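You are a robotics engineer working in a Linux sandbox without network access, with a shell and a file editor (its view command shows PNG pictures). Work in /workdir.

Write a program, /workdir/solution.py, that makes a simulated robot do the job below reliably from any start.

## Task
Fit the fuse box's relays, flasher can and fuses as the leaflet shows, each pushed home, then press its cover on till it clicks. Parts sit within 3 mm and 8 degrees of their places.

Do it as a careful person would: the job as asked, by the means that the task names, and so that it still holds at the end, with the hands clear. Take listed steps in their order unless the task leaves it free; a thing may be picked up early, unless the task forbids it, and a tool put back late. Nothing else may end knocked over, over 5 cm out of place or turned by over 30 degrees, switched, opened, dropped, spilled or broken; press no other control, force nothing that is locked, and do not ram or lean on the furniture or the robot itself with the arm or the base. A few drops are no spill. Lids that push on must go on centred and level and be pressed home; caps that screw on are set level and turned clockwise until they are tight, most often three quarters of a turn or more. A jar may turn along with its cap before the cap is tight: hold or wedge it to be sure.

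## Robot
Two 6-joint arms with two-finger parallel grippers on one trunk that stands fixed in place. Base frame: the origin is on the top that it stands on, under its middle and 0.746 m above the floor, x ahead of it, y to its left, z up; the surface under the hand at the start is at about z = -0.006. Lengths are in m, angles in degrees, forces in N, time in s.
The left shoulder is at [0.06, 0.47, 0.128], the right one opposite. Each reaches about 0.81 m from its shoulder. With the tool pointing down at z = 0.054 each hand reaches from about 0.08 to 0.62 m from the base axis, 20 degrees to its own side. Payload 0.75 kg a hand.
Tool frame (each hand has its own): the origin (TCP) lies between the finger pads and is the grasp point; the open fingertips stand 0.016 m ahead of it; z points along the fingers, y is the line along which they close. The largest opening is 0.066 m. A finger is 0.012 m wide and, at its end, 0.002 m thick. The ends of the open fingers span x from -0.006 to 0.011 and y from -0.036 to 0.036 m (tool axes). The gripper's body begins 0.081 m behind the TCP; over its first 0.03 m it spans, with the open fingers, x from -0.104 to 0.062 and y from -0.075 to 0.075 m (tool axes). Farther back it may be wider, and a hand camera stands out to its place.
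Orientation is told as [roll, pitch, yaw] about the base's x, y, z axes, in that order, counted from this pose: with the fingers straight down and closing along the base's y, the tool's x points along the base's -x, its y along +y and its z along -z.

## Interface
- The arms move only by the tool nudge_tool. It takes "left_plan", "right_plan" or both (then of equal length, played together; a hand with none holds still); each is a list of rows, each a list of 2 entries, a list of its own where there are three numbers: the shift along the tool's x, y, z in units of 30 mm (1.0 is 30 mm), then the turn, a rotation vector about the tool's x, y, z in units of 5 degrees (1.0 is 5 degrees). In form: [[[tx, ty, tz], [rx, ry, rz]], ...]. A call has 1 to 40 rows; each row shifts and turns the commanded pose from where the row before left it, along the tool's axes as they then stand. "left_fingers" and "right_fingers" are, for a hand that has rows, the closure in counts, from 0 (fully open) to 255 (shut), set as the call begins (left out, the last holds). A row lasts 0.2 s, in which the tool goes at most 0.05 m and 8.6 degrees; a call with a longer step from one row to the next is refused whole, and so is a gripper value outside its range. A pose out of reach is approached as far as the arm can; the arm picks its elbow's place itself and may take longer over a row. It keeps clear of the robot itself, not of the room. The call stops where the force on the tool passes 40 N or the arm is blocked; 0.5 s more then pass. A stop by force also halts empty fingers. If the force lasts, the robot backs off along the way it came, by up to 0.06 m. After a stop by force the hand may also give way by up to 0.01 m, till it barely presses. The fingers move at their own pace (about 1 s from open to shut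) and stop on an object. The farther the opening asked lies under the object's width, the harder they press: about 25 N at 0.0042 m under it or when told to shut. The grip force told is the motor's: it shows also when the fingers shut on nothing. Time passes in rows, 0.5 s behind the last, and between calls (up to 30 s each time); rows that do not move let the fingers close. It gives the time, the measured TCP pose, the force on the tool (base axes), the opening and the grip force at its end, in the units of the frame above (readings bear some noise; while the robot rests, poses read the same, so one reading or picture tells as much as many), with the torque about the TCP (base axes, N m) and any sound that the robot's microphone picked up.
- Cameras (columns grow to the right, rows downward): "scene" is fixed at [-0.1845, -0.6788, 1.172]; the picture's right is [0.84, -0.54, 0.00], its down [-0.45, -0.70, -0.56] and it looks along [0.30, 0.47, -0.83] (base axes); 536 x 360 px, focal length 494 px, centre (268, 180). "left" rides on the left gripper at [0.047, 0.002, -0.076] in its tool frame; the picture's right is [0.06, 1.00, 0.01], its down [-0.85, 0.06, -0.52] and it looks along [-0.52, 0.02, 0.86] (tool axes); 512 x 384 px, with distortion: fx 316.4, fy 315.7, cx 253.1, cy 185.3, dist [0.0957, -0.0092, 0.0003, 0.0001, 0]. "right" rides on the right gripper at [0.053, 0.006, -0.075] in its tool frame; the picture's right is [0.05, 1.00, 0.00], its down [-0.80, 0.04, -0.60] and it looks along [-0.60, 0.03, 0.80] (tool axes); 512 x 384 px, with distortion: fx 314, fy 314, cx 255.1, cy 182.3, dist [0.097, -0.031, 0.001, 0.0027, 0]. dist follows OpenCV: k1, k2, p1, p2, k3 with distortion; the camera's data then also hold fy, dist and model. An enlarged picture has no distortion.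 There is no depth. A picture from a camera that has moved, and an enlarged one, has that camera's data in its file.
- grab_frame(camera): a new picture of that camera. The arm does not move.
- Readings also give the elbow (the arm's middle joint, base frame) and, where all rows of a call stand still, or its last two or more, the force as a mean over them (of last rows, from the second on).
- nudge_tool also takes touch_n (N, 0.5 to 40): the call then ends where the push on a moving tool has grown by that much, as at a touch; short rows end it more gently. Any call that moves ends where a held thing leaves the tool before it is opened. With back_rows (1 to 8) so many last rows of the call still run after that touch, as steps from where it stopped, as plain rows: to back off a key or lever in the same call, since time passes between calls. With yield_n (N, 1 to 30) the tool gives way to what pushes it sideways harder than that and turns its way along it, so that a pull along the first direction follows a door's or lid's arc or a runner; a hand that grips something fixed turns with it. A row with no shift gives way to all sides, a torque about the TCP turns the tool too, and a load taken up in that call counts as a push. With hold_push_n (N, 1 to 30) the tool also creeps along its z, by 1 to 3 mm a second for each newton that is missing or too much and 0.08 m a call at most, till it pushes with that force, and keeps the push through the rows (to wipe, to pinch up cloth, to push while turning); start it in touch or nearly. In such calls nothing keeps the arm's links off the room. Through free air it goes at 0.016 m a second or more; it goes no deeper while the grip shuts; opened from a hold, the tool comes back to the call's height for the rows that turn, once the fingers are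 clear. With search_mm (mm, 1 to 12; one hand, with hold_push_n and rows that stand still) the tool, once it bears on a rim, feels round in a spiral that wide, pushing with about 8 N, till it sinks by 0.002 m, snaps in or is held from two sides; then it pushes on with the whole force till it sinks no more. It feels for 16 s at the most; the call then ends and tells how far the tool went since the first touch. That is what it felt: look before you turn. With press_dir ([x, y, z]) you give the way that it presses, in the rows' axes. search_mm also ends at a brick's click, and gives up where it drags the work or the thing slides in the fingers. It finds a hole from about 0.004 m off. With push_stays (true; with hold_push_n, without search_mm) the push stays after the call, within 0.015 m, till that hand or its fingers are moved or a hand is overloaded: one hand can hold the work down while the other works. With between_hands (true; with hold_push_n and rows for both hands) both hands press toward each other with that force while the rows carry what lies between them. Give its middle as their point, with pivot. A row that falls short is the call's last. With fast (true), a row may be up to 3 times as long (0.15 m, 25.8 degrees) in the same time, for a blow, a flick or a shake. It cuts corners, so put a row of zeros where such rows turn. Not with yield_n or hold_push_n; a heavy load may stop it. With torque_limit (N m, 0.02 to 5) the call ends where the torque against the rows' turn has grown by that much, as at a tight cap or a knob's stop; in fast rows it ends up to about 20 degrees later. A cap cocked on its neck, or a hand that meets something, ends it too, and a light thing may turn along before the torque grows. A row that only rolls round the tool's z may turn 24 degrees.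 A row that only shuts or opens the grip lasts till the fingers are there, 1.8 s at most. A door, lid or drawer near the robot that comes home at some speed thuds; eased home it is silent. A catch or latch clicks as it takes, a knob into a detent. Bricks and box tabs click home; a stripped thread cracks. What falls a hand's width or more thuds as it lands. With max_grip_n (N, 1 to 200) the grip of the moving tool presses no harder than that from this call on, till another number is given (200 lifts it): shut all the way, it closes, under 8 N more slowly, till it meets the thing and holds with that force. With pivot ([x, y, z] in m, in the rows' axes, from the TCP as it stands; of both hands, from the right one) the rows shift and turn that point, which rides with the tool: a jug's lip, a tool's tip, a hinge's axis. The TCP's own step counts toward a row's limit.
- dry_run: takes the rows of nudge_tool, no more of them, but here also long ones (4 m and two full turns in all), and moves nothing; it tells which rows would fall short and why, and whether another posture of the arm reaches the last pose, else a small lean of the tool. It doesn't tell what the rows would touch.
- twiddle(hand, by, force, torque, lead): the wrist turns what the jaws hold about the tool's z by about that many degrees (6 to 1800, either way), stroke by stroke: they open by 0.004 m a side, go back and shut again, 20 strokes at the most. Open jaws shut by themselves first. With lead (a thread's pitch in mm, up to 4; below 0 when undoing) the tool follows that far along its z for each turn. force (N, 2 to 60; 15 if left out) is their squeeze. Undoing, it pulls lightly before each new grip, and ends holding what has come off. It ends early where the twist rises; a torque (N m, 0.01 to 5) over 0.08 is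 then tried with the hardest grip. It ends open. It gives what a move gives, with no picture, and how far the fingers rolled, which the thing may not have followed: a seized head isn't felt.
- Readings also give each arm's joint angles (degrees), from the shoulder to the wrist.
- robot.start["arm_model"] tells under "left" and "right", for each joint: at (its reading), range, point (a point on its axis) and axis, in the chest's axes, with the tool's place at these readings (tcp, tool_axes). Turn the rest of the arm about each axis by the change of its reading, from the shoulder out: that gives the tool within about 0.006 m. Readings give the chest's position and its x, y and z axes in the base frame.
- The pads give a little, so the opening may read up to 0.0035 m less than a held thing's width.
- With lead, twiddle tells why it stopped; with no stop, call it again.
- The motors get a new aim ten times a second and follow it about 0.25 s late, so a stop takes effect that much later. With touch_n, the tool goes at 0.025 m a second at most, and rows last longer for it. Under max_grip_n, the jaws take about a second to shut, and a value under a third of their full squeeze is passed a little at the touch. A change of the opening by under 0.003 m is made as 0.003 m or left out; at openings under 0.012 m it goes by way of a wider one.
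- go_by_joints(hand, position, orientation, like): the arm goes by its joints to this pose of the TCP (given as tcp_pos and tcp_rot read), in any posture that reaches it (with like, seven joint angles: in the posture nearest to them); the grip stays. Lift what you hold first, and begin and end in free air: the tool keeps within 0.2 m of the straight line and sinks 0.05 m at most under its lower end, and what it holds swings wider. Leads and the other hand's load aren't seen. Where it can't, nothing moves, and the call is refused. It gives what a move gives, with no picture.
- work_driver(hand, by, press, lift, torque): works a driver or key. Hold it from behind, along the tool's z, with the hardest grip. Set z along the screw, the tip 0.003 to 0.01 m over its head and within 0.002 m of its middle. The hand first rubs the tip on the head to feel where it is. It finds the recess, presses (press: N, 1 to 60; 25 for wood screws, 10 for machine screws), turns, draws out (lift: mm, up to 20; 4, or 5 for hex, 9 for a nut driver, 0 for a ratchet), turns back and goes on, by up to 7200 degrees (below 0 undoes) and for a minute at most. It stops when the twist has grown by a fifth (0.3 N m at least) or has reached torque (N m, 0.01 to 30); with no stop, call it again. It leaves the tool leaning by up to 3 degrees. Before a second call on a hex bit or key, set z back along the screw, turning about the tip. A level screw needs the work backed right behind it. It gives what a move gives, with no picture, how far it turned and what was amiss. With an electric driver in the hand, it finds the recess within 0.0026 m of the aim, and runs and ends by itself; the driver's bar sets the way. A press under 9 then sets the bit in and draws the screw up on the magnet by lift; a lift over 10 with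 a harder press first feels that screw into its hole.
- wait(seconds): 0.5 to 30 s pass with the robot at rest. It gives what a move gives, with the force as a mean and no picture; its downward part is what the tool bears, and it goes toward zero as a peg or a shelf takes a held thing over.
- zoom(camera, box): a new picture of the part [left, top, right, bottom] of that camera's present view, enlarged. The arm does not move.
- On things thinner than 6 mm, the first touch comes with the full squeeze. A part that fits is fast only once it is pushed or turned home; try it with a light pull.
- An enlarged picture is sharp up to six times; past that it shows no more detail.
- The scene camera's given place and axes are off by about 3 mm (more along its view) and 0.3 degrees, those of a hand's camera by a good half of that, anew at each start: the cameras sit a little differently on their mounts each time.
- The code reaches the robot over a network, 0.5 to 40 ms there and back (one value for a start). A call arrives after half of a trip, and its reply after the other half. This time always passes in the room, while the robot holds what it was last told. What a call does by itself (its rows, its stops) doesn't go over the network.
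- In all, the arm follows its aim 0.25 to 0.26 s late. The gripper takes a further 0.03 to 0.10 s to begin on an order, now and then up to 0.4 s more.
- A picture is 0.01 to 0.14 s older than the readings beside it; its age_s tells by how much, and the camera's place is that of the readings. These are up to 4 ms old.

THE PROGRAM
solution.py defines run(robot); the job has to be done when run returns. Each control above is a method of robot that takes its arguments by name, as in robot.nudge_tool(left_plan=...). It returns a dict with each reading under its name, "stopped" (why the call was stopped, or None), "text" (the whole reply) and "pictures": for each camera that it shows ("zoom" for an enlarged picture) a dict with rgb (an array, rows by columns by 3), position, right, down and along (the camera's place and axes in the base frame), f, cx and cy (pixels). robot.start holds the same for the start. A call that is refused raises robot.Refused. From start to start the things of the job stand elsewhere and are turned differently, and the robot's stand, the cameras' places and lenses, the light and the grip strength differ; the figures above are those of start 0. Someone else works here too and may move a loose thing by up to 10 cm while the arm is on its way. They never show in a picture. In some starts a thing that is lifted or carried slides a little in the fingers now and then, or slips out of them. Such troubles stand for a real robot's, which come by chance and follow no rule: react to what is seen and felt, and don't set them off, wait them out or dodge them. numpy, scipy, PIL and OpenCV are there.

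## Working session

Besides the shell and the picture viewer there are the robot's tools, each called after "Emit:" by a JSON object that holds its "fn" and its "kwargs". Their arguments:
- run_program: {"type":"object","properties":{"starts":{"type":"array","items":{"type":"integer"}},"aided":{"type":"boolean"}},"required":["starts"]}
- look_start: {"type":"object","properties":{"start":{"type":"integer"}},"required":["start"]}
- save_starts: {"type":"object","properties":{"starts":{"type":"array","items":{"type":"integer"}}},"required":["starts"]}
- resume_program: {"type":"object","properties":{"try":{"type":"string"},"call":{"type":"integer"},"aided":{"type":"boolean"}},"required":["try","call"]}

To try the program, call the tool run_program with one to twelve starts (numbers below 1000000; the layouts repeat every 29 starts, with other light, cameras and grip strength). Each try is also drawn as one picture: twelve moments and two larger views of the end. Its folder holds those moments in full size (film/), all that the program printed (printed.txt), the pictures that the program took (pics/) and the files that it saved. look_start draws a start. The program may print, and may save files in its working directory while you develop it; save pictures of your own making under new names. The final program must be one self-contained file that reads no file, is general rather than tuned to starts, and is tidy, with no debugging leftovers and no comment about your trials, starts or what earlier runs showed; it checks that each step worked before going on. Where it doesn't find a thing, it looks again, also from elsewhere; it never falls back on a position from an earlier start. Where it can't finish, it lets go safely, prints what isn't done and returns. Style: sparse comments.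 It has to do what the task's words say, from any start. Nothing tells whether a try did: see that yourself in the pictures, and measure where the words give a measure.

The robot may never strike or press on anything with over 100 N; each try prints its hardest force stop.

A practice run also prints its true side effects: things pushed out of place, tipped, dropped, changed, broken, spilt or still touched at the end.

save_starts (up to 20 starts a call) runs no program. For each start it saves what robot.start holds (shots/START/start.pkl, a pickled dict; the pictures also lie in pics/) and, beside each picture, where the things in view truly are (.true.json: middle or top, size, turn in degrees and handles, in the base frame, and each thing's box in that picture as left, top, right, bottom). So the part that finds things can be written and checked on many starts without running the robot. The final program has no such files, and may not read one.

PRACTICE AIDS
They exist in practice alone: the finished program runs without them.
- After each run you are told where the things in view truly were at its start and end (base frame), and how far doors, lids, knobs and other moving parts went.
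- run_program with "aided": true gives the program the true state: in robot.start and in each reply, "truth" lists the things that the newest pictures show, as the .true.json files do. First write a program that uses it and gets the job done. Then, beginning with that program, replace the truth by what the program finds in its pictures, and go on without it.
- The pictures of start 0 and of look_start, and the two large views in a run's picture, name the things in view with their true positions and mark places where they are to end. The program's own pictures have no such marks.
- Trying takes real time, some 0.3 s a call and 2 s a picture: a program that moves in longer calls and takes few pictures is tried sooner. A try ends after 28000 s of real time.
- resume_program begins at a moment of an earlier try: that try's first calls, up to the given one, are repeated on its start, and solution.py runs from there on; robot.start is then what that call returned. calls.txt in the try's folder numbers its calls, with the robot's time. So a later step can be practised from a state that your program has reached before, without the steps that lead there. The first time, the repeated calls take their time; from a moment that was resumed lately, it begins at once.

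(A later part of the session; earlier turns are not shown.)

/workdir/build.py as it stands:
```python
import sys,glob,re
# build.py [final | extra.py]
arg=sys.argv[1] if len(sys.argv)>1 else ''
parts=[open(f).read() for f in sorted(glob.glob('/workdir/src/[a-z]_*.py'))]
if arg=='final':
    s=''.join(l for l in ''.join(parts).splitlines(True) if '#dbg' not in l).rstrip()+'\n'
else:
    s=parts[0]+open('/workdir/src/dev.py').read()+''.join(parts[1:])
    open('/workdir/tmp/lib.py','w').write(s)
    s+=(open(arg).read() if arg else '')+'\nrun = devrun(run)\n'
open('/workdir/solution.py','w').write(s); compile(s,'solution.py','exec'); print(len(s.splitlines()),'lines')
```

Emit:
{"fn": "run_program", "kwargs": {"starts": [298,299,300,301,302,303,304,305,306,307,308,309]}}

```text
start 298: the program ran to its end; ended at 1022 s after 753 calls; force stops 0; side effects: none; picture: runs/031_start298/film.png
truly, at the start (base frame, m): fuse box middle [0.251, 0.018, 0.013], turned -102.0 degrees; red fuse middle [0.29, 0.321, 0.002], turned 167.0 degrees; yellow fuse middle [0.467, 0.073, 0.002], turned 175.0 degrees; yellow fuse middle [0.231, 0.284, 0.002], turned -104.0 degrees; green fuse middle [0.132, 0.045, 0.002], turned -122.0 degrees; blue fuse middle [0.069, 0.169, 0.002], turned 76.0 degrees; orange fuse middle [0.489, 0.248, 0.002], turned 18.0 degrees; green fuse middle [0.351, 0.306, 0.002], turned 9.0 degrees; yellow fuse middle [0.459, -0.056, 0.002], turned 42.0 degrees; orange fuse middle [0.408, 0.257, 0.002], turned 33.0 degrees; black relay middle [0.093, -0.141, 0.012], turned -138.0 degrees; white relay middle [0.021, -0.181, 0.012], turned 30.0 degrees; black relay middle [0.141, -0.04, 0.012], turned 90.0 degrees; flasher can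 middle [0.206, -0.308, 0.012], turned 86.0 degrees; black relay middle [0.404, -0.15, 0.012], turned 148.0 degrees; fuse box cover middle [0.371, -0.001, 0.029], turned -103.0 degrees
truly, at the end (base frame, m): fuse box middle [0.25, 0.015, 0.013], turned -102.0 degrees; red fuse middle [0.244, 0.1, 0.032], turned 78.0 degrees; yellow fuse middle [0.215, -0.041, 0.032], turned -102.0 degrees; yellow fuse middle [0.24, 0.08, 0.033], turned 78.0 degrees; green fuse middle [0.219, -0.021, 0.033], turned 78.0 degrees; blue fuse middle [0.228, 0.02, 0.032], turned 78.0 degrees; orange fuse middle [0.211, -0.061, 0.032], turned 78.0 degrees; green fuse middle [0.232, 0.04, 0.032], turned -102.0 degrees; yellow fuse middle [0.236, 0.06, 0.032], turned -102.0 degrees; orange fuse middle [0.223, 0.0, 0.033], turned 78.0 degrees; black relay middle [0.273, 0.01, 0.034], turned -102.0 degrees; white relay middle [0.281, 0.048, 0.035], turned -102.0 degrees; black relay middle [0.257, -0.067, 0.035], turned 78.0 degrees; flasher can middle [0.266, -0.029, 0.037], turned -102.0 degrees; black relay middle [0.289, 0.087, 0.035], turned -102.0 degrees; fuse box cover middle [0.25, 0.015, 0.049], turned 78.0 degrees
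Done: all parts are pushed home and the cover has clicked on.

start 299: the program ran to its end; ended at 1023 s after 744 calls; force stops 0; side effects: none; picture: runs/031_start299/film.png
truly, at the start (base frame, m): fuse box middle [0.25, -0.016, 0.01], turned -82.0 degrees; red fuse middle [0.055, 0.094, -0.001], turned 22.0 degrees; yellow fuse middle [0.386, 0.181, -0.001], turned 119.0 degrees; yellow fuse middle [0.451, -0.003, -0.001], turned -148.0 degrees; green fuse middle [0.16, -0.044, -0.001], turned -46.0 degrees; blue fuse middle [0.161, -0.147, -0.001], turned 119.0 degrees; orange fuse middle [0.144, 0.087, -0.001], turned -36.0 degrees; green fuse middle [0.442, 0.089, -0.001], turned -1.0 degrees; yellow fuse middle [0.385, 0.233, -0.001], turned 63.0 degrees; orange fuse middle [0.384, 0.295, -0.001], turned 73.0 degrees; black relay middle [0.379, -0.27, 0.009], turned -47.0 degrees; white relay middle [0.284, -0.336, 0.009], turned 166.0 degrees; black relay middle [0.478, -0.091, 0.009], turned -123.0 degrees; flasher can middle [0.204, -0.294, 0.009], turned -34.0 degrees; black relay middle [0.138, -0.241, 0.009], turned -46.0 degrees; fuse box cover middle [0.363, 0.014, 0.025], turned -81.0 degrees
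truly, at the end (base frame, m): fuse box middle [0.248, -0.014, 0.01], turned -82.0 degrees; red fuse middle [0.215, 0.061, 0.029], turned -82.0 degrees; yellow fuse middle [0.218, 0.042, 0.029], turned -82.0 degrees; yellow fuse middle [0.221, 0.022, 0.028], turned 98.0 degrees; green fuse middle [0.224, 0.002, 0.029], turned -82.0 degrees; blue fuse middle [0.226, -0.017, 0.029], turned 98.0 degrees; orange fuse middle [0.238, -0.096, 0.029], turned -82.0 degrees; green fuse middle [0.232, -0.056, 0.028], turned -82.0 degrees; yellow fuse middle [0.235, -0.076, 0.029], turned -82.0 degrees; orange fuse middle [0.229, -0.037, 0.029], turned -82.0 degrees; black relay middle [0.26, 0.064, 0.031], turned -82.0 degrees; white relay middle [0.266, 0.026, 0.031], turned -82.0 degrees; black relay middle [0.282, -0.085, 0.031], turned 98.0 degrees; flasher can middle [0.277, -0.048, 0.033], turned -82.0 degrees; black relay middle [0.271, -0.011, 0.031], turned -82.0 degrees; fuse box cover middle [0.248, -0.014, 0.044], turned 98.0 degrees
Setback: the fuse slid in the fingers.
Setback: the fuse isn't where it lay.
Setback: the fuse slid in the fingers.
Done: all parts are pushed home and the cover has clicked on.

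start 300: the program ran to its end; ended at 994 s after 691 calls; force stops 0; side effects: none; picture: runs/031_start300/film.png
truly, at the start (base frame, m): fuse box middle [0.301, -0.145, 0.008], turned -75.0 degrees; red fuse middle [0.171, -0.057, -0.002], turned 17.0 degrees; yellow fuse middle [0.403, 0.129, -0.002], turned 139.0 degrees; yellow fuse middle [0.26, 0.002, -0.002], turned 67.0 degrees; green fuse middle [0.416, 0.197, -0.002], turned 41.0 degrees; blue fuse middle [0.149, 0.099, -0.002], turned 49.0 degrees; orange fuse middle [0.4, 0.037, -0.002], turned -53.0 degrees; green fuse middle [0.191, 0.178, -0.002], turned -178.0 degrees; yellow fuse middle [0.117, -0.136, -0.002], turned -177.0 degrees; orange fuse middle [0.239, 0.232, -0.002], turned 139.0 degrees; black relay middle [0.176, -0.117, 0.007], turned 154.0 degrees; white relay middle [0.154, -0.256, 0.007], turned -172.0 degrees; black relay middle [0.358, -0.431, 0.007], turned -116.0 degrees; flasher can middle [0.505, -0.141, 0.008], turned 137.0 degrees; black relay middle [0.488, -0.332, 0.007], turned 68.0 degrees; fuse box cover middle [0.414, -0.102, 0.023], turned -81.0 degrees
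truly, at the end (base frame, m): fuse box middle [0.295, -0.152, 0.008], turned -74.0 degrees; red fuse middle [0.252, -0.082, 0.027], turned -74.0 degrees; yellow fuse middle [0.291, -0.214, 0.027], turned -74.0 degrees; yellow fuse middle [0.258, -0.101, 0.027], turned 106.0 degrees; green fuse middle [0.269, -0.139, 0.027], turned -74.0 degrees; blue fuse middle [0.274, -0.158, 0.027], turned -74.0 degrees; orange fuse middle [0.28, -0.176, 0.027], turned -74.0 degrees; green fuse middle [0.285, -0.195, 0.027], turned -74.0 degrees; yellow fuse middle [0.263, -0.12, 0.027], turned -74.0 degrees; orange fuse middle [0.296, -0.233, 0.027], turned -74.0 degrees; black relay middle [0.317, -0.145, 0.029], turned 106.0 degrees; white relay middle [0.307, -0.109, 0.029], turned 106.0 degrees; black relay middle [0.296, -0.073, 0.03], turned 106.0 degrees; flasher can middle [0.328, -0.181, 0.032], turned 106.0 degrees; black relay middle [0.338, -0.217, 0.03], turned 106.0 degrees; fuse box cover middle [0.295, -0.152, 0.042], turned 106.0 degrees
Done: all parts are pushed home and the cover has clicked on.

start 301: the program ran to its end; ended at 909 s after 651 calls; force stops 0; side effects: none; picture: runs/031_start301/film.png
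truly, at the start (base frame, m): fuse box middle [0.231, -0.014, 0.012], turned -100.0 degrees; red fuse middle [0.11, 0.158, 0.001], turned 80.0 degrees; yellow fuse middle [0.389, 0.022, 0.001], turned -101.0 degrees; yellow fuse middle [0.272, 0.301, 0.001], turned -70.0 degrees; green fuse middle [0.153, 0.227, 0.001], turned 25.0 degrees; blue fuse middle [0.322, -0.051, 0.001], turned 14.0 degrees; orange fuse middle [0.112, -0.045, 0.001], turned 70.0 degrees; green fuse middle [0.335, 0.019, 0.001], turned 2.0 degrees; yellow fuse middle [0.466, 0.06, 0.001], turned 92.0 degrees; orange fuse middle [0.442, 0.227, 0.001], turned -170.0 degrees; black relay middle [0.053, -0.168, 0.011], turned -125.0 degrees; white relay middle [0.365, -0.303, 0.011], turned 49.0 degrees; black relay middle [0.202, -0.37, 0.011], turned -114.0 degrees; flasher can middle [0.147, -0.34, 0.011], turned -87.0 degrees; black relay middle [0.153, 0.08, 0.011], turned 118.0 degrees; fuse box cover middle [0.398, -0.134, 0.027], turned -107.0 degrees
truly, at the end (base frame, m): fuse box middle [0.23, -0.015, 0.012], turned -100.0 degrees; red fuse middle [0.222, 0.07, 0.031], turned -100.0 degrees; yellow fuse middle [0.198, -0.072, 0.031], turned -100.0 degrees; yellow fuse middle [0.215, 0.029, 0.031], turned -100.0 degrees; green fuse middle [0.201, -0.052, 0.031], turned -100.0 degrees; blue fuse middle [0.208, -0.011, 0.031], turned 80.0 degrees; orange fuse middle [0.195, -0.092, 0.031], turned -100.0 degrees; green fuse middle [0.212, 0.009, 0.031], turned -100.0 degrees; yellow fuse middle [0.219, 0.05, 0.031], turned -100.0 degrees; orange fuse middle [0.205, -0.032, 0.031], turned -100.0 degrees; black relay middle [0.267, 0.058, 0.034], turned -100.0 degrees; white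 relay middle [0.261, 0.02, 0.034], turned -100.0 degrees; black relay middle [0.241, -0.096, 0.033], turned 80.0 degrees; flasher can middle [0.249, -0.058, 0.036], turned -100.0 degrees; black relay middle [0.254, -0.019, 0.033], turned -100.0 degrees; fuse box cover middle [0.23, -0.015, 0.047], turned -100.0 degrees
Done: all parts are pushed home and the cover has clicked on.

start 302: the program ran to its end; ended at 962 s after 701 calls; force stops 1, the hardest at 40 N; side effects: none; picture: runs/031_start302/film.png
truly, at the start (base frame, m): fuse box middle [0.272, -0.035, 0.012], turned 85.0 degrees; red fuse middle [0.175, -0.069, 0.002], turned 34.0 degrees; yellow fuse middle [0.425, 0.309, 0.002], turned 83.0 degrees; yellow fuse middle [0.119, 0.049, 0.002], turned 134.0 degrees; green fuse middle [0.359, 0.271, 0.002], turned 168.0 degrees; blue fuse middle [0.288, 0.098, 0.002], turned -9.0 degrees; orange fuse middle [0.49, 0.09, 0.002], turned -106.0 degrees; green fuse middle [0.188, 0.094, 0.002], turned -12.0 degrees; yellow fuse middle [0.415, 0.101, 0.002], turned 133.0 degrees; orange fuse middle [0.13, 0.279, 0.002], turned 158.0 degrees; black relay middle [0.418, -0.181, 0.011], turned 180.0 degrees; white relay middle [0.476, -0.159, 0.011], turned 127.0 degrees; black relay middle [0.122, -0.129, 0.011], turned -88.0 degrees; flasher can middle [0.48, -0.046, 0.012], turned -88.0 degrees; black relay middle [0.154, -0.349, 0.011], turned -125.0 degrees; fuse box cover middle [0.388, -0.044, 0.027], turned -97.0 degrees
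truly, at the end (base frame, m): fuse box middle [0.27, -0.039, 0.012], turned 85.0 degrees; red fuse middle [0.283, -0.119, 0.031], turned 85.0 degrees; yellow fuse middle [0.285, -0.099, 0.031], turned 85.0 degrees; green fuse middle [0.294, -0.001, 0.031], turned 85.0 degrees; blue fuse middle [0.291, -0.041, 0.031], turned 85.0 degrees; orange fuse middle [0.292, -0.021, 0.031], turned 85.0 degrees; green fuse middle [0.289, -0.06, 0.031], turned 85.0 degrees; yellow fuse middle [0.296, 0.018, 0.031], turned 85.0 degrees; black relay middle [0.254, 0.038, 0.033], turned -95.0 degrees; white relay middle [0.243, -0.074, 0.033], turned 85.0 degrees; black relay middle [0.24, -0.111, 0.033], turned -95.0 degrees; flasher can middle [0.25, 0.001, 0.036], turned -95.0 degrees; black relay middle [0.247, -0.036, 0.033], turned -95.0 degrees; fuse box cover middle [0.27, -0.039, 0.046], turned -95.0 degrees; routing fork middle [0.341, 0.444, 0.033], turned -100.0 degrees; relay block middle [0.264, -0.263, 0.007], turned -82.0 degrees
Setback: the relay isn't where it lay.
Setback: stopped in row 1 (left hand): the force on the tool passed its limit at 40 N (the readings are from after the stop).
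Done: all parts are pushed home and the cover has clicked on.

start 303: the program ran to its end; ended at 914 s after 695 calls; force stops 0; side effects: none; picture: runs/031_start303/film.png
truly, at the start (base frame, m): fuse box middle [0.201, 0.026, 0.01], turned -25.0 degrees; red fuse middle [0.052, 0.13, 0.0], turned -66.0 degrees; yellow fuse middle [0.448, 0.23, 0.0], turned -146.0 degrees; yellow fuse middle [0.126, 0.188, 0.0], turned 77.0 degrees; green fuse middle [0.193, 0.195, 0.0], turned -156.0 degrees; blue fuse middle [0.491, 0.139, 0.0], turned -121.0 degrees; orange fuse middle [0.447, 0.158, 0.0], turned 37.0 degrees; green fuse middle [0.35, 0.339, 0.0], turned 8.0 degrees; yellow fuse middle [0.112, 0.262, 0.0], turned -45.0 degrees; black relay middle [0.185, -0.098, 0.01], turned 27.0 degrees; white relay middle [0.356, -0.243, 0.01], turned -39.0 degrees; black relay middle [0.04, -0.162, 0.01], turned 28.0 degrees; flasher can middle [0.347, -0.154, 0.01], turned -16.0 degrees; black relay middle [0.213, -0.343, 0.01], turned -61.0 degrees; fuse box cover middle [0.389, -0.01, 0.026], turned -95.0 degrees; relay block middle [0.231, -0.202, 0.006], turned -102.0 degrees
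truly, at the end (base frame, m): fuse box middle [0.199, 0.025, 0.01], turned -25.0 degrees; yellow fuse middle [0.152, 0.022, 0.03], turned 155.0 degrees; yellow fuse middle [0.133, 0.03, 0.03], turned 155.0 degrees; green fuse middle [0.171, 0.013, 0.03], turned 155.0 degrees; blue fuse middle [0.19, 0.004, 0.03], turned 155.0 degrees; orange fuse middle [0.265, -0.03, 0.03], turned 155.0 degrees; green fuse middle [0.227, -0.012, 0.03], turned 155.0 degrees; yellow fuse middle [0.246, -0.022, 0.03], turned 155.0 degrees; orange fuse middle [0.208, -0.005, 0.03], turned 155.0 degrees; black relay middle [0.281, 0.015, 0.032], turned -25.0 degrees; white relay middle [0.174, 0.064, 0.033], turned -25.0 degrees; black relay middle [0.138, 0.081, 0.032], turned -25.0 degrees; flasher can middle [0.246, 0.032, 0.035], turned -25.0 degrees; black relay middle [0.21, 0.048, 0.033], turned -25.0 degrees; fuse box cover middle [0.199, 0.025, 0.046], turned 155.0 degrees; routing fork middle [0.402, 0.437, 0.031], turned -108.0 degrees
Setback: the fuse isn't where it lay.
Done: all parts are pushed home and the cover has clicked on.

start 304: the program ran to its end; ended at 1076 s after 777 calls; force stops 0; side effects: none; picture: runs/031_start304/film.png
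truly, at the start (base frame, m): fuse box middle [0.292, -0.022, 0.013], turned -93.0 degrees; red fuse middle [0.42, 0.243, 0.002], turned -58.0 degrees; yellow fuse middle [0.131, -0.035, 0.002], turned 23.0 degrees; yellow fuse middle [0.523, 0.002, 0.002], turned 141.0 degrees; green fuse middle [0.284, 0.285, 0.002], turned -103.0 degrees; blue fuse middle [0.571, 0.061, 0.002], turned 59.0 degrees; orange fuse middle [0.14, 0.177, 0.002], turned -118.0 degrees; green fuse middle [0.124, 0.038, 0.002], turned -157.0 degrees; yellow fuse middle [0.476, 0.177, 0.002], turned -114.0 degrees; orange fuse middle [0.177, 0.27, 0.002], turned -163.0 degrees; white relay middle [0.392, -0.194, 0.012], turned -167.0 degrees; black relay middle [0.174, -0.16, 0.012], turned 89.0 degrees; flasher can middle [0.476, -0.154, 0.012], turned 76.0 degrees; black relay middle [0.465, -0.238, 0.012], turned 60.0 degrees; fuse box cover middle [0.42, -0.046, 0.028], turned -103.0 degrees; relay block middle [0.274, -0.243, 0.008], turned -97.0 degrees
truly, at the end (base frame, m): fuse box middle [0.291, -0.025, 0.013], turned -92.0 degrees; red fuse middle [0.273, 0.054, 0.031], turned 88.0 degrees; yellow fuse middle [0.272, 0.035, 0.031], turned 88.0 degrees; yellow fuse middle [0.271, 0.015, 0.031], turned -92.0 degrees; green fuse middle [0.27, -0.004, 0.031], turned 88.0 degrees; blue fuse middle [0.269, -0.024, 0.031], turned 88.0 degrees; orange fuse middle [0.266, -0.103, 0.031], turned 88.0 degrees; green fuse middle [0.268, -0.063, 0.031], turned 88.0 degrees; yellow fuse middle [0.267, -0.083, 0.031], turned -92.0 degrees; orange fuse middle [0.269, -0.044, 0.031], turned 88.0 degrees; black relay middle [0.315, -0.026, 0.034], turned 88.0 degrees; white relay middle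 [0.316, 0.011, 0.034], turned -92.0 degrees; black relay middle [0.312, -0.101, 0.034], turned 88.0 degrees; flasher can middle [0.313, -0.063, 0.036], turned 88.0 degrees; black relay middle [0.318, 0.049, 0.033], turned -92.0 degrees; fuse box cover middle [0.291, -0.025, 0.047], turned -92.0 degrees
Setback: the fuse slid in the fingers.
Done: all parts are pushed home and the cover has clicked on.

start 305: the program ran to its end; ended at 1089 s after 820 calls; force stops 0; side effects: none; picture: runs/031_start305/film.png
truly, at the start (base frame, m): fuse box middle [0.245, -0.028, 0.012], turned -87.0 degrees; red fuse middle [0.376, 0.079, 0.002], turned -152.0 degrees; yellow fuse middle [0.244, 0.264, 0.002], turned 134.0 degrees; yellow fuse middle [0.485, 0.188, 0.002], turned 51.0 degrees; green fuse middle [0.412, 0.146, 0.002], turned -52.0 degrees; blue fuse middle [0.076, 0.0, 0.002], turned 105.0 degrees; orange fuse middle [0.404, 0.228, 0.002], turned -62.0 degrees; green fuse middle [0.108, 0.144, 0.002], turned -157.0 degrees; orange fuse middle [0.449, 0.072, 0.002], turned -67.0 degrees; black relay middle [0.419, -0.273, 0.011], turned -73.0 degrees; white relay middle [0.114, -0.277, 0.011], turned -23.0 degrees; black relay middle [0.063, -0.096, 0.011], turned -92.0 degrees; flasher can middle [0.133, -0.066, 0.012], turned -98.0 degrees; black relay middle [0.272, -0.388, 0.011], turned -160.0 degrees; fuse box cover middle [0.373, -0.076, 0.028], turned -91.0 degrees; fuse block middle [0.268, 0.158, 0.008], turned -93.0 degrees
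truly, at the end (base frame, m): fuse box middle [0.243, -0.03, 0.012], turned -86.0 degrees; red fuse middle [0.215, 0.049, 0.031], turned -86.0 degrees; yellow fuse middle [0.217, 0.009, 0.032], turned -86.0 degrees; green fuse middle [0.219, -0.011, 0.032], turned -86.0 degrees; blue fuse middle [0.22, -0.031, 0.032], turned 94.0 degrees; orange fuse middle [0.226, -0.112, 0.031], turned -86.0 degrees; green fuse middle [0.223, -0.072, 0.032], turned -86.0 degrees; yellow fuse middle [0.224, -0.092, 0.031], turned -86.0 degrees; orange fuse middle [0.222, -0.052, 0.031], turned -86.0 degrees; black relay middle [0.261, 0.048, 0.034], turned -86.0 degrees; white relay middle [0.263, 0.01, 0.034], turned -86.0 degrees; black relay middle [0.271, -0.105, 0.034], turned 94.0 degrees; flasher can middle [0.269, -0.066, 0.036], turned 94.0 degrees; black relay middle [0.266, -0.028, 0.034], turned -86.0 degrees; fuse box cover middle [0.243, -0.03, 0.048], turned 94.0 degrees; routing fork middle [0.256, 0.42, 0.033], turned -88.0 degrees
Setback: the can isn't where it lay.
Setback: stopped in row 4 (left hand): the held thing left the tool.
Setback: the fuse isn't where it lay.
Setback: stopped in row 4 (right hand): the held thing left the tool.
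Done: all parts are pushed home and the cover has clicked on.

start 306: the program ran to its end; ended at 1084 s after 816 calls; force stops 0; side effects: none; picture: runs/031_start306/film.png
truly, at the start (base frame, m): fuse box middle [0.263, 0.07, 0.011], turned -83.0 degrees; red fuse middle [0.008, 0.181, 0.0], turned 125.0 degrees; yellow fuse middle [0.457, 0.202, 0.0], turned 82.0 degrees; yellow fuse middle [0.266, 0.389, 0.0], turned -129.0 degrees; green fuse middle [0.1, 0.085, 0.0], turned -143.0 degrees; blue fuse middle [0.454, 0.258, 0.0], turned -53.0 degrees; orange fuse middle [0.179, 0.375, 0.0], turned -34.0 degrees; green fuse middle [0.402, 0.41, 0.0], turned -71.0 degrees; yellow fuse middle [0.475, 0.137, 0.0], turned 24.0 degrees; orange fuse middle [0.146, 0.165, 0.0], turned -68.0 degrees; black relay middle [0.042, -0.157, 0.01], turned 61.0 degrees; white relay middle [0.18, -0.092, 0.01], turned -57.0 degrees; black relay middle [0.163, -0.248, 0.01], turned 106.0 degrees; flasher can middle [0.174, -0.169, 0.01], turned 32.0 degrees; black relay middle [0.169, 0.08, 0.01], turned -129.0 degrees; fuse box cover middle [0.384, 0.065, 0.026], turned -83.0 degrees
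truly, at the end (base frame, m): fuse box middle [0.261, 0.074, 0.011], turned -83.0 degrees; red fuse middle [0.229, 0.152, 0.03], turned 97.0 degrees; yellow fuse middle [0.231, 0.132, 0.03], turned 97.0 degrees; yellow fuse middle [0.233, 0.111, 0.03], turned 97.0 degrees; green fuse middle [0.236, 0.091, 0.03], turned -83.0 degrees; blue fuse middle [0.239, 0.071, 0.03], turned -83.0 degrees; orange fuse middle [0.241, 0.051, 0.03], turned -83.0 degrees; green fuse middle [0.243, 0.031, 0.03], turned 97.0 degrees; yellow fuse middle [0.246, 0.011, 0.03], turned 97.0 degrees; orange fuse middle [0.249, -0.009, 0.03], turned 97.0 degrees; black relay middle [0.275, 0.153, 0.032], turned -83.0 degrees; white relay middle [0.28, 0.115, 0.032], turned -83.0 degrees; black relay middle [0.294, 0.001, 0.032], turned -83.0 degrees; flasher can middle [0.289, 0.039, 0.034], turned -83.0 degrees; black relay middle [0.285, 0.077, 0.032], turned -83.0 degrees; fuse box cover middle [0.261, 0.074, 0.046], turned 97.0 degrees
Done: all parts are pushed home and the cover has clicked on.

start 307: the program ran to its end; ended at 1305 s after 980 calls; force stops 0; side effects: none; picture: runs/031_start307/film.png
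truly, at the start (base frame, m): fuse box middle [0.282, -0.239, 0.012], turned -158.0 degrees; red fuse middle [0.309, 0.064, 0.001], turned -2.0 degrees; yellow fuse middle [0.445, -0.055, 0.001], turned -175.0 degrees; yellow fuse middle [0.229, 0.012, 0.001], turned 15.0 degrees; green fuse middle [0.116, -0.128, 0.001], turned 3.0 degrees; blue fuse middle [0.034, -0.135, 0.001], turned 95.0 degrees; orange fuse middle [0.378, 0.101, 0.001], turned 172.0 degrees; green fuse middle [0.383, -0.067, 0.001], turned -111.0 degrees; yellow fuse middle [0.212, -0.379, 0.001], turned -176.0 degrees; orange fuse middle [0.075, 0.028, 0.001], turned 127.0 degrees; black relay middle [0.277, -0.374, 0.011], turned 149.0 degrees; white relay middle [0.265, -0.546, 0.011], turned -71.0 degrees; black relay middle [0.507, -0.402, 0.011], turned -159.0 degrees; flasher can middle [0.538, -0.468, 0.012], turned -143.0 degrees; black relay middle [0.365, -0.339, 0.011], turned -162.0 degrees; fuse box cover middle [0.464, -0.245, 0.028], turned 96.0 degrees
truly, at the end (base frame, m): fuse box middle [0.28, -0.24, 0.012], turned -157.0 degrees; red fuse middle [0.348, -0.187, 0.032], turned -157.0 degrees; yellow fuse middle [0.329, -0.195, 0.032], turned -157.0 degrees; yellow fuse middle [0.214, -0.244, 0.032], turned -157.0 degrees; green fuse middle [0.291, -0.211, 0.032], turned -157.0 degrees; blue fuse middle [0.271, -0.219, 0.032], turned -157.0 degrees; orange fuse middle [0.195, -0.252, 0.032], turned -157.0 degrees; green fuse middle [0.233, -0.236, 0.033], turned -157.0 degrees; yellow fuse middle [0.31, -0.203, 0.032], turned -157.0 degrees; orange fuse middle [0.252, -0.227, 0.032], turned -157.0 degrees; black relay middle [0.217, -0.293, 0.034], turned 23.0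 degrees; white relay middle [0.326, -0.247, 0.034], turned 23.0 degrees; black relay middle [0.29, -0.263, 0.034], turned 23.0 degrees; flasher can middle [0.254, -0.279, 0.037], turned 23.0 degrees; black relay middle [0.362, -0.232, 0.034], turned 23.0 degrees; fuse box cover middle [0.28, -0.24, 0.048], turned -157.0 degrees
Setback: the fuse slid in the fingers.
Done: all parts are pushed home and the cover has clicked on.

start 308: the program ran to its end; ended at 941 s after 681 calls; force stops 0; side effects: none; picture: runs/031_start308/film.png
truly, at the start (base frame, m): fuse box middle [0.125, 0.029, 0.008], turned -84.0 degrees; red fuse middle [0.365, 0.208, -0.003], turned -112.0 degrees; yellow fuse middle [0.06, 0.349, -0.003], turned 94.0 degrees; yellow fuse middle [0.22, 0.066, -0.003], turned -177.0 degrees; green fuse middle [0.377, 0.057, -0.003], turned -171.0 degrees; blue fuse middle [0.347, 0.12, -0.003], turned -92.0 degrees; orange fuse middle [0.268, 0.121, -0.003], turned -58.0 degrees; green fuse middle [0.084, 0.222, -0.003], turned -10.0 degrees; yellow fuse middle [0.308, 0.221, -0.003], turned -3.0 degrees; orange fuse middle [0.17, 0.324, -0.003], turned 79.0 degrees; black relay middle [0.041, -0.259, 0.007], turned -178.0 degrees; white relay middle [0.02, -0.106, 0.007], turned -110.0 degrees; black relay middle [0.305, -0.31, 0.007], turned -39.0 degrees; flasher can middle [0.261, -0.009, 0.007], turned -76.0 degrees; black relay middle [0.324, 0.046, 0.007], turned -149.0 degrees; fuse box cover middle [0.367, -0.124, 0.023], turned 85.0 degrees
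truly, at the end (base frame, m): fuse box middle [0.124, 0.026, 0.008], turned -84.0 degrees; red fuse middle [0.095, 0.102, 0.027], turned -84.0 degrees; yellow fuse middle [0.099, 0.063, 0.027], turned 96.0 degrees; yellow fuse middle [0.097, 0.083, 0.026], turned 96.0 degrees; green fuse middle [0.106, -0.015, 0.026], turned 96.0 degrees; blue fuse middle [0.103, 0.024, 0.026], turned 96.0 degrees; orange fuse middle [0.104, 0.005, 0.027], turned 96.0 degrees; green fuse middle [0.1, 0.044, 0.027], turned 96.0 degrees; yellow fuse middle [0.108, -0.034, 0.026], turned 96.0 degrees; black relay middle [0.154, -0.046, 0.029], turned -84.0 degrees; white relay middle [0.143, 0.066, 0.029], turned -84.0 degrees; black relay middle [0.147, 0.028, 0.029], turned -84.0 degrees; flasher can middle [0.151, -0.009, 0.031], turned -84.0 degrees; black relay middle [0.14, 0.103, 0.028], turned -84.0 degrees; fuse box cover middle [0.124, 0.026, 0.042], turned 96.0 degrees; routing fork middle [0.238, 0.392, 0.029], turned -54.0 degrees
Done: all parts are pushed home and the cover has clicked on.

start 309: the program ran to its end; ended at 1168 s after 870 calls; force stops 0; side effects: none; picture: runs/031_start309/film.png
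truly, at the start (base frame, m): fuse box middle [0.203, -0.176, 0.008], turned -85.0 degrees; red fuse middle [0.355, -0.244, -0.002], turned -52.0 degrees; yellow fuse middle [0.155, 0.162, -0.002], turned -17.0 degrees; yellow fuse middle [0.472, -0.001, -0.002], turned 162.0 degrees; green fuse middle [0.088, 0.019, -0.002], turned 177.0 degrees; blue fuse middle [0.338, 0.178, -0.002], turned -67.0 degrees; orange fuse middle [0.175, -0.014, -0.002], turned 14.0 degrees; green fuse middle [0.416, -0.002, -0.002], turned -43.0 degrees; yellow fuse middle [0.286, -0.094, -0.002], turned 168.0 degrees; orange fuse middle [0.416, 0.16, -0.002], turned -50.0 degrees; black relay middle [0.467, -0.397, 0.008], turned -65.0 degrees; white relay middle [0.22, -0.426, 0.008], turned 97.0 degrees; black relay middle [0.282, -0.159, 0.008], turned -70.0 degrees; flasher can middle [0.327, -0.097, 0.008], turned 155.0 degrees; black relay middle [0.128, -0.3, 0.008], turned -127.0 degrees; fuse box cover middle [0.43, -0.182, 0.023], turned -81.0 degrees
truly, at the end (base frame, m): fuse box middle [0.201, -0.18, 0.008], turned -85.0 degrees; red fuse middle [0.173, -0.105, 0.027], turned -85.0 degrees; yellow fuse middle [0.185, -0.24, 0.027], turned -85.0 degrees; yellow fuse middle [0.176, -0.143, 0.027], turned -85.0 degrees; green fuse middle [0.183, -0.221, 0.027], turned -85.0 degrees; blue fuse middle [0.179, -0.182, 0.027], turned -85.0 degrees; orange fuse middle [0.186, -0.259, 0.028], turned -85.0 degrees; green fuse middle [0.178, -0.163, 0.027], turned -85.0 degrees; yellow fuse middle [0.174, -0.124, 0.027], turned -85.0 degrees; orange fuse middle [0.181, -0.201, 0.027], turned -85.0 degrees; black relay middle [0.224, -0.178, 0.03], turned 95.0 degrees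; white relay middle [0.22, -0.141, 0.029], turned 95.0 degrees; black relay middle [0.231, -0.251, 0.029], turned 95.0 degrees; flasher can middle [0.227, -0.215, 0.032], turned 95.0 degrees; black relay middle [0.217, -0.104, 0.029], turned 95.0 degrees; fuse box cover middle [0.201, -0.18, 0.042], turned 95.0 degrees
Done: all parts are pushed home and the cover has clicked on.
```

```bash
cd /workdir && cp solution.py tmp/final_031.py; ls runs/031_start305 runs/031_start305/film; grep -n -i "stop\|left the" runs/031_start305/calls.txt runs/031_start302/calls.txt | cut -c1-200 | head; sed -n 1,3p runs/031_start305/calls.txt | cut -c1-200; python - <<'E'
import cv2,glob,numpy as np
ims=[]
for s in (302,303,305,308):
    z=sorted(glob.glob(f'/workdir/runs/031_start{s}/pics/*_zoom.png'),key=lambda p:int(p.split('/')[-1].split('_')[0]))
    f=sorted(glob.glob(f'/workdir/runs/031_start{s}/film/*'))
    print(s,len(z),[cv2.imread(x).shape for x in f[-2:]])
E
```

```text
runs/031_start305:
calls.txt
film
film.png
pics
printed.txt
solution.py

runs/031_start305/film:
00_0s.png
01_49s.png
02_95s.png
03_137s.png
04_194s.png
05_272s.png
06_374s.png
07_516s.png
08_711s.png
09_830s.png
10_969s.png
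11_1089s.png
1 1.6 s nudge_tool
2 1.6 s zoom
3 4.7 s nudge_tool
302 192 [(400, 640, 3), (400, 640, 3)]
303 200 [(400, 640, 3), (400, 640, 3)]
305 261 [(400, 640, 3), (400, 640, 3)]
308 202 [(400, 640, 3), (400, 640, 3)]
```

View /workdir/runs/031_start305/film.png

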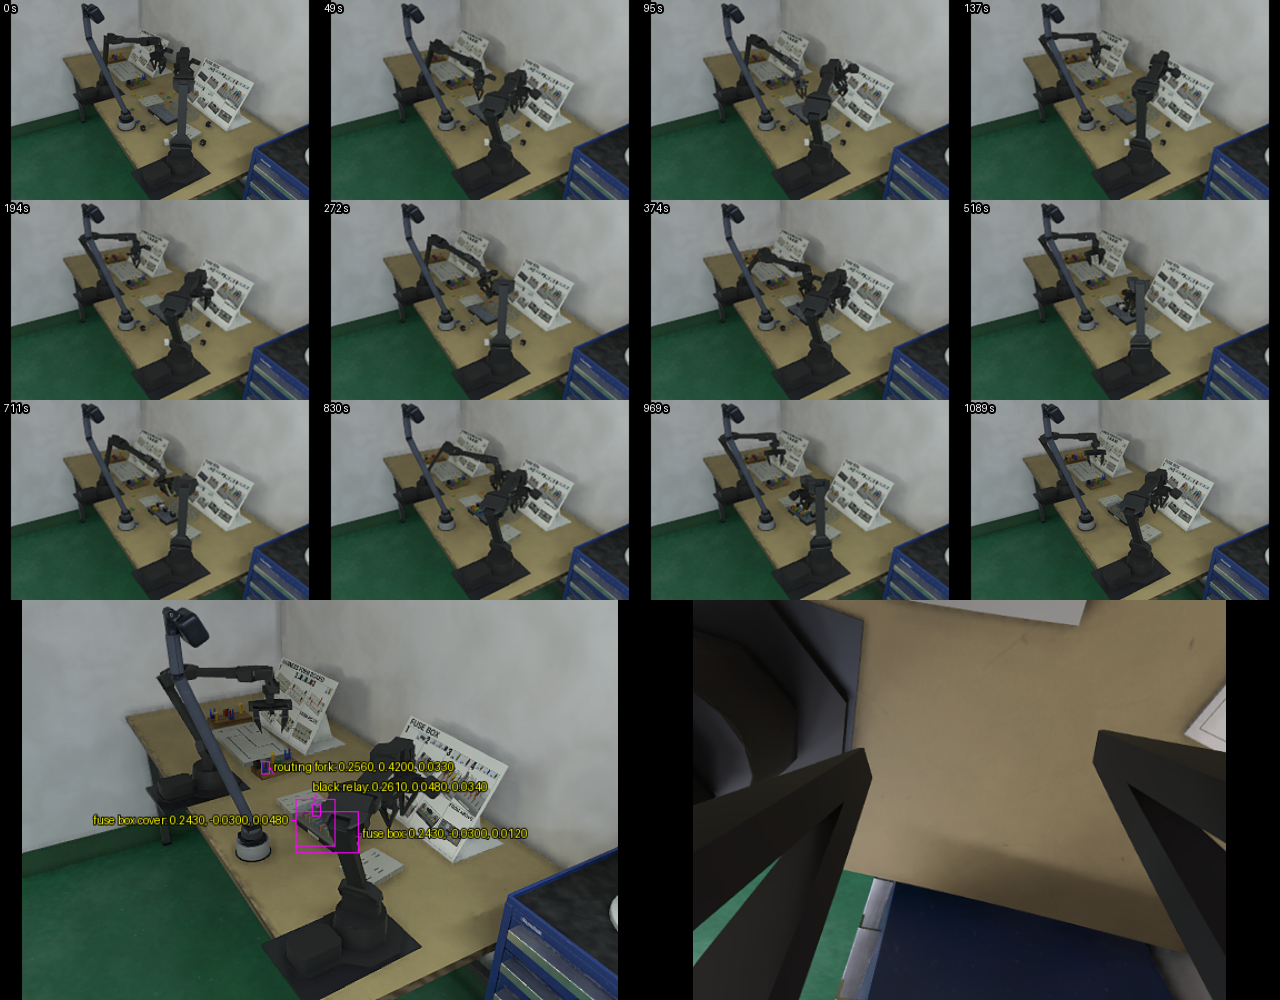

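```bash
cd /workdir && cat > tmp/last.py <<'E'
import cv2,glob,numpy as np,sys
rows=[]
for s in sys.argv[2:]:
    z=sorted(glob.glob(f'/workdir/runs/{sys.argv[1]}_start{s}/pics/*_zoom.png'),key=lambda p:int(p.split('/')[-1].split('_')[0]))
    ims=[cv2.imread(p) for p in z[-12:]]
    def sat(i):
        h=cv2.cvtColor(i,cv2.COLOR_BGR2HSV); m=(h[...,1]>70)&(h[...,2]>40)
        return min(((h[...,0]>100)&(h[...,0]<125)&m).sum(),300)+min(((h[...,0]>45)&(h[...,0]<85)&m).sum(),600)+min((((h[...,0]<5)|(h[...,0]>172))&m).sum(),300)
    k=sorted(sorted(range(12),key=lambda j:-sat(ims[j])-j*0.1)[:3])
    r=np.hstack([cv2.resize(ims[j],(400,300)) for j in k]); r=(255*(r/255.)**0.75).astype(np.uint8)
    cv2.putText(r,s,(5,25),0,0.9,(0,255,255),2); rows.append(r)
cv2.imwrite('/workdir/tmp/m.png',np.vstack(rows))
E
python tmp/last.py 031 302 303 305 308; grep -n "go_by" runs/031_start30[25]/calls.txt
```

```text
runs/031_start302/calls.txt:521:521 716.4 s go_by_joints
runs/031_start305/calls.txt:357:357 468.5 s go_by_joints
runs/031_start305/calls.txt:790:790 1051.7 s go_by_joints
```

View /workdir/tmp/m.png

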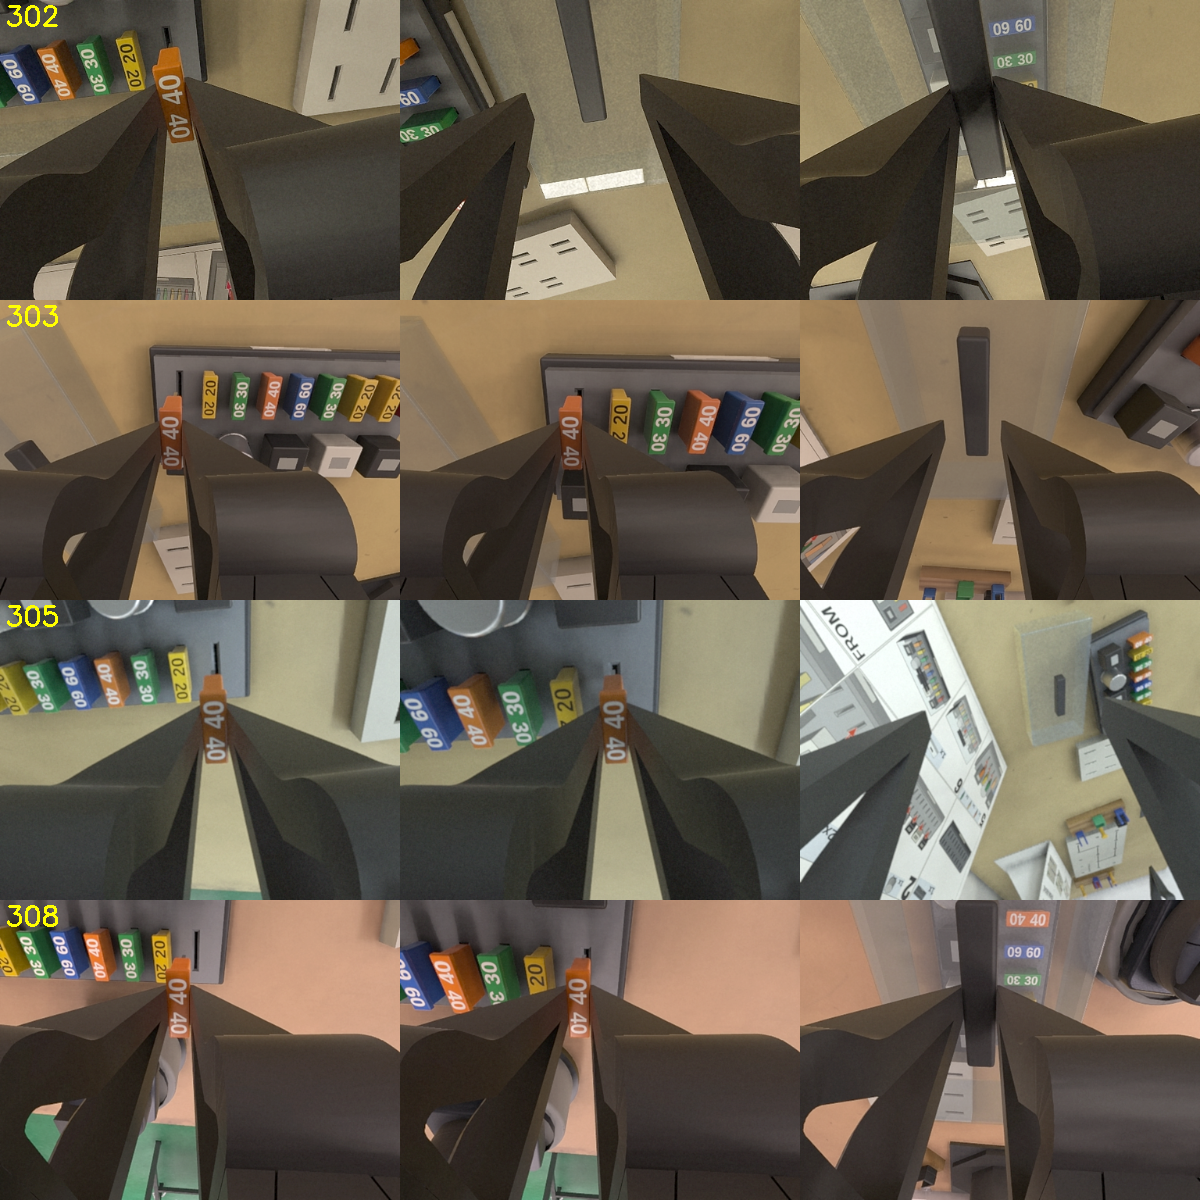

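```bash
cd /workdir && python build.py
```

```text
2228 lines
```

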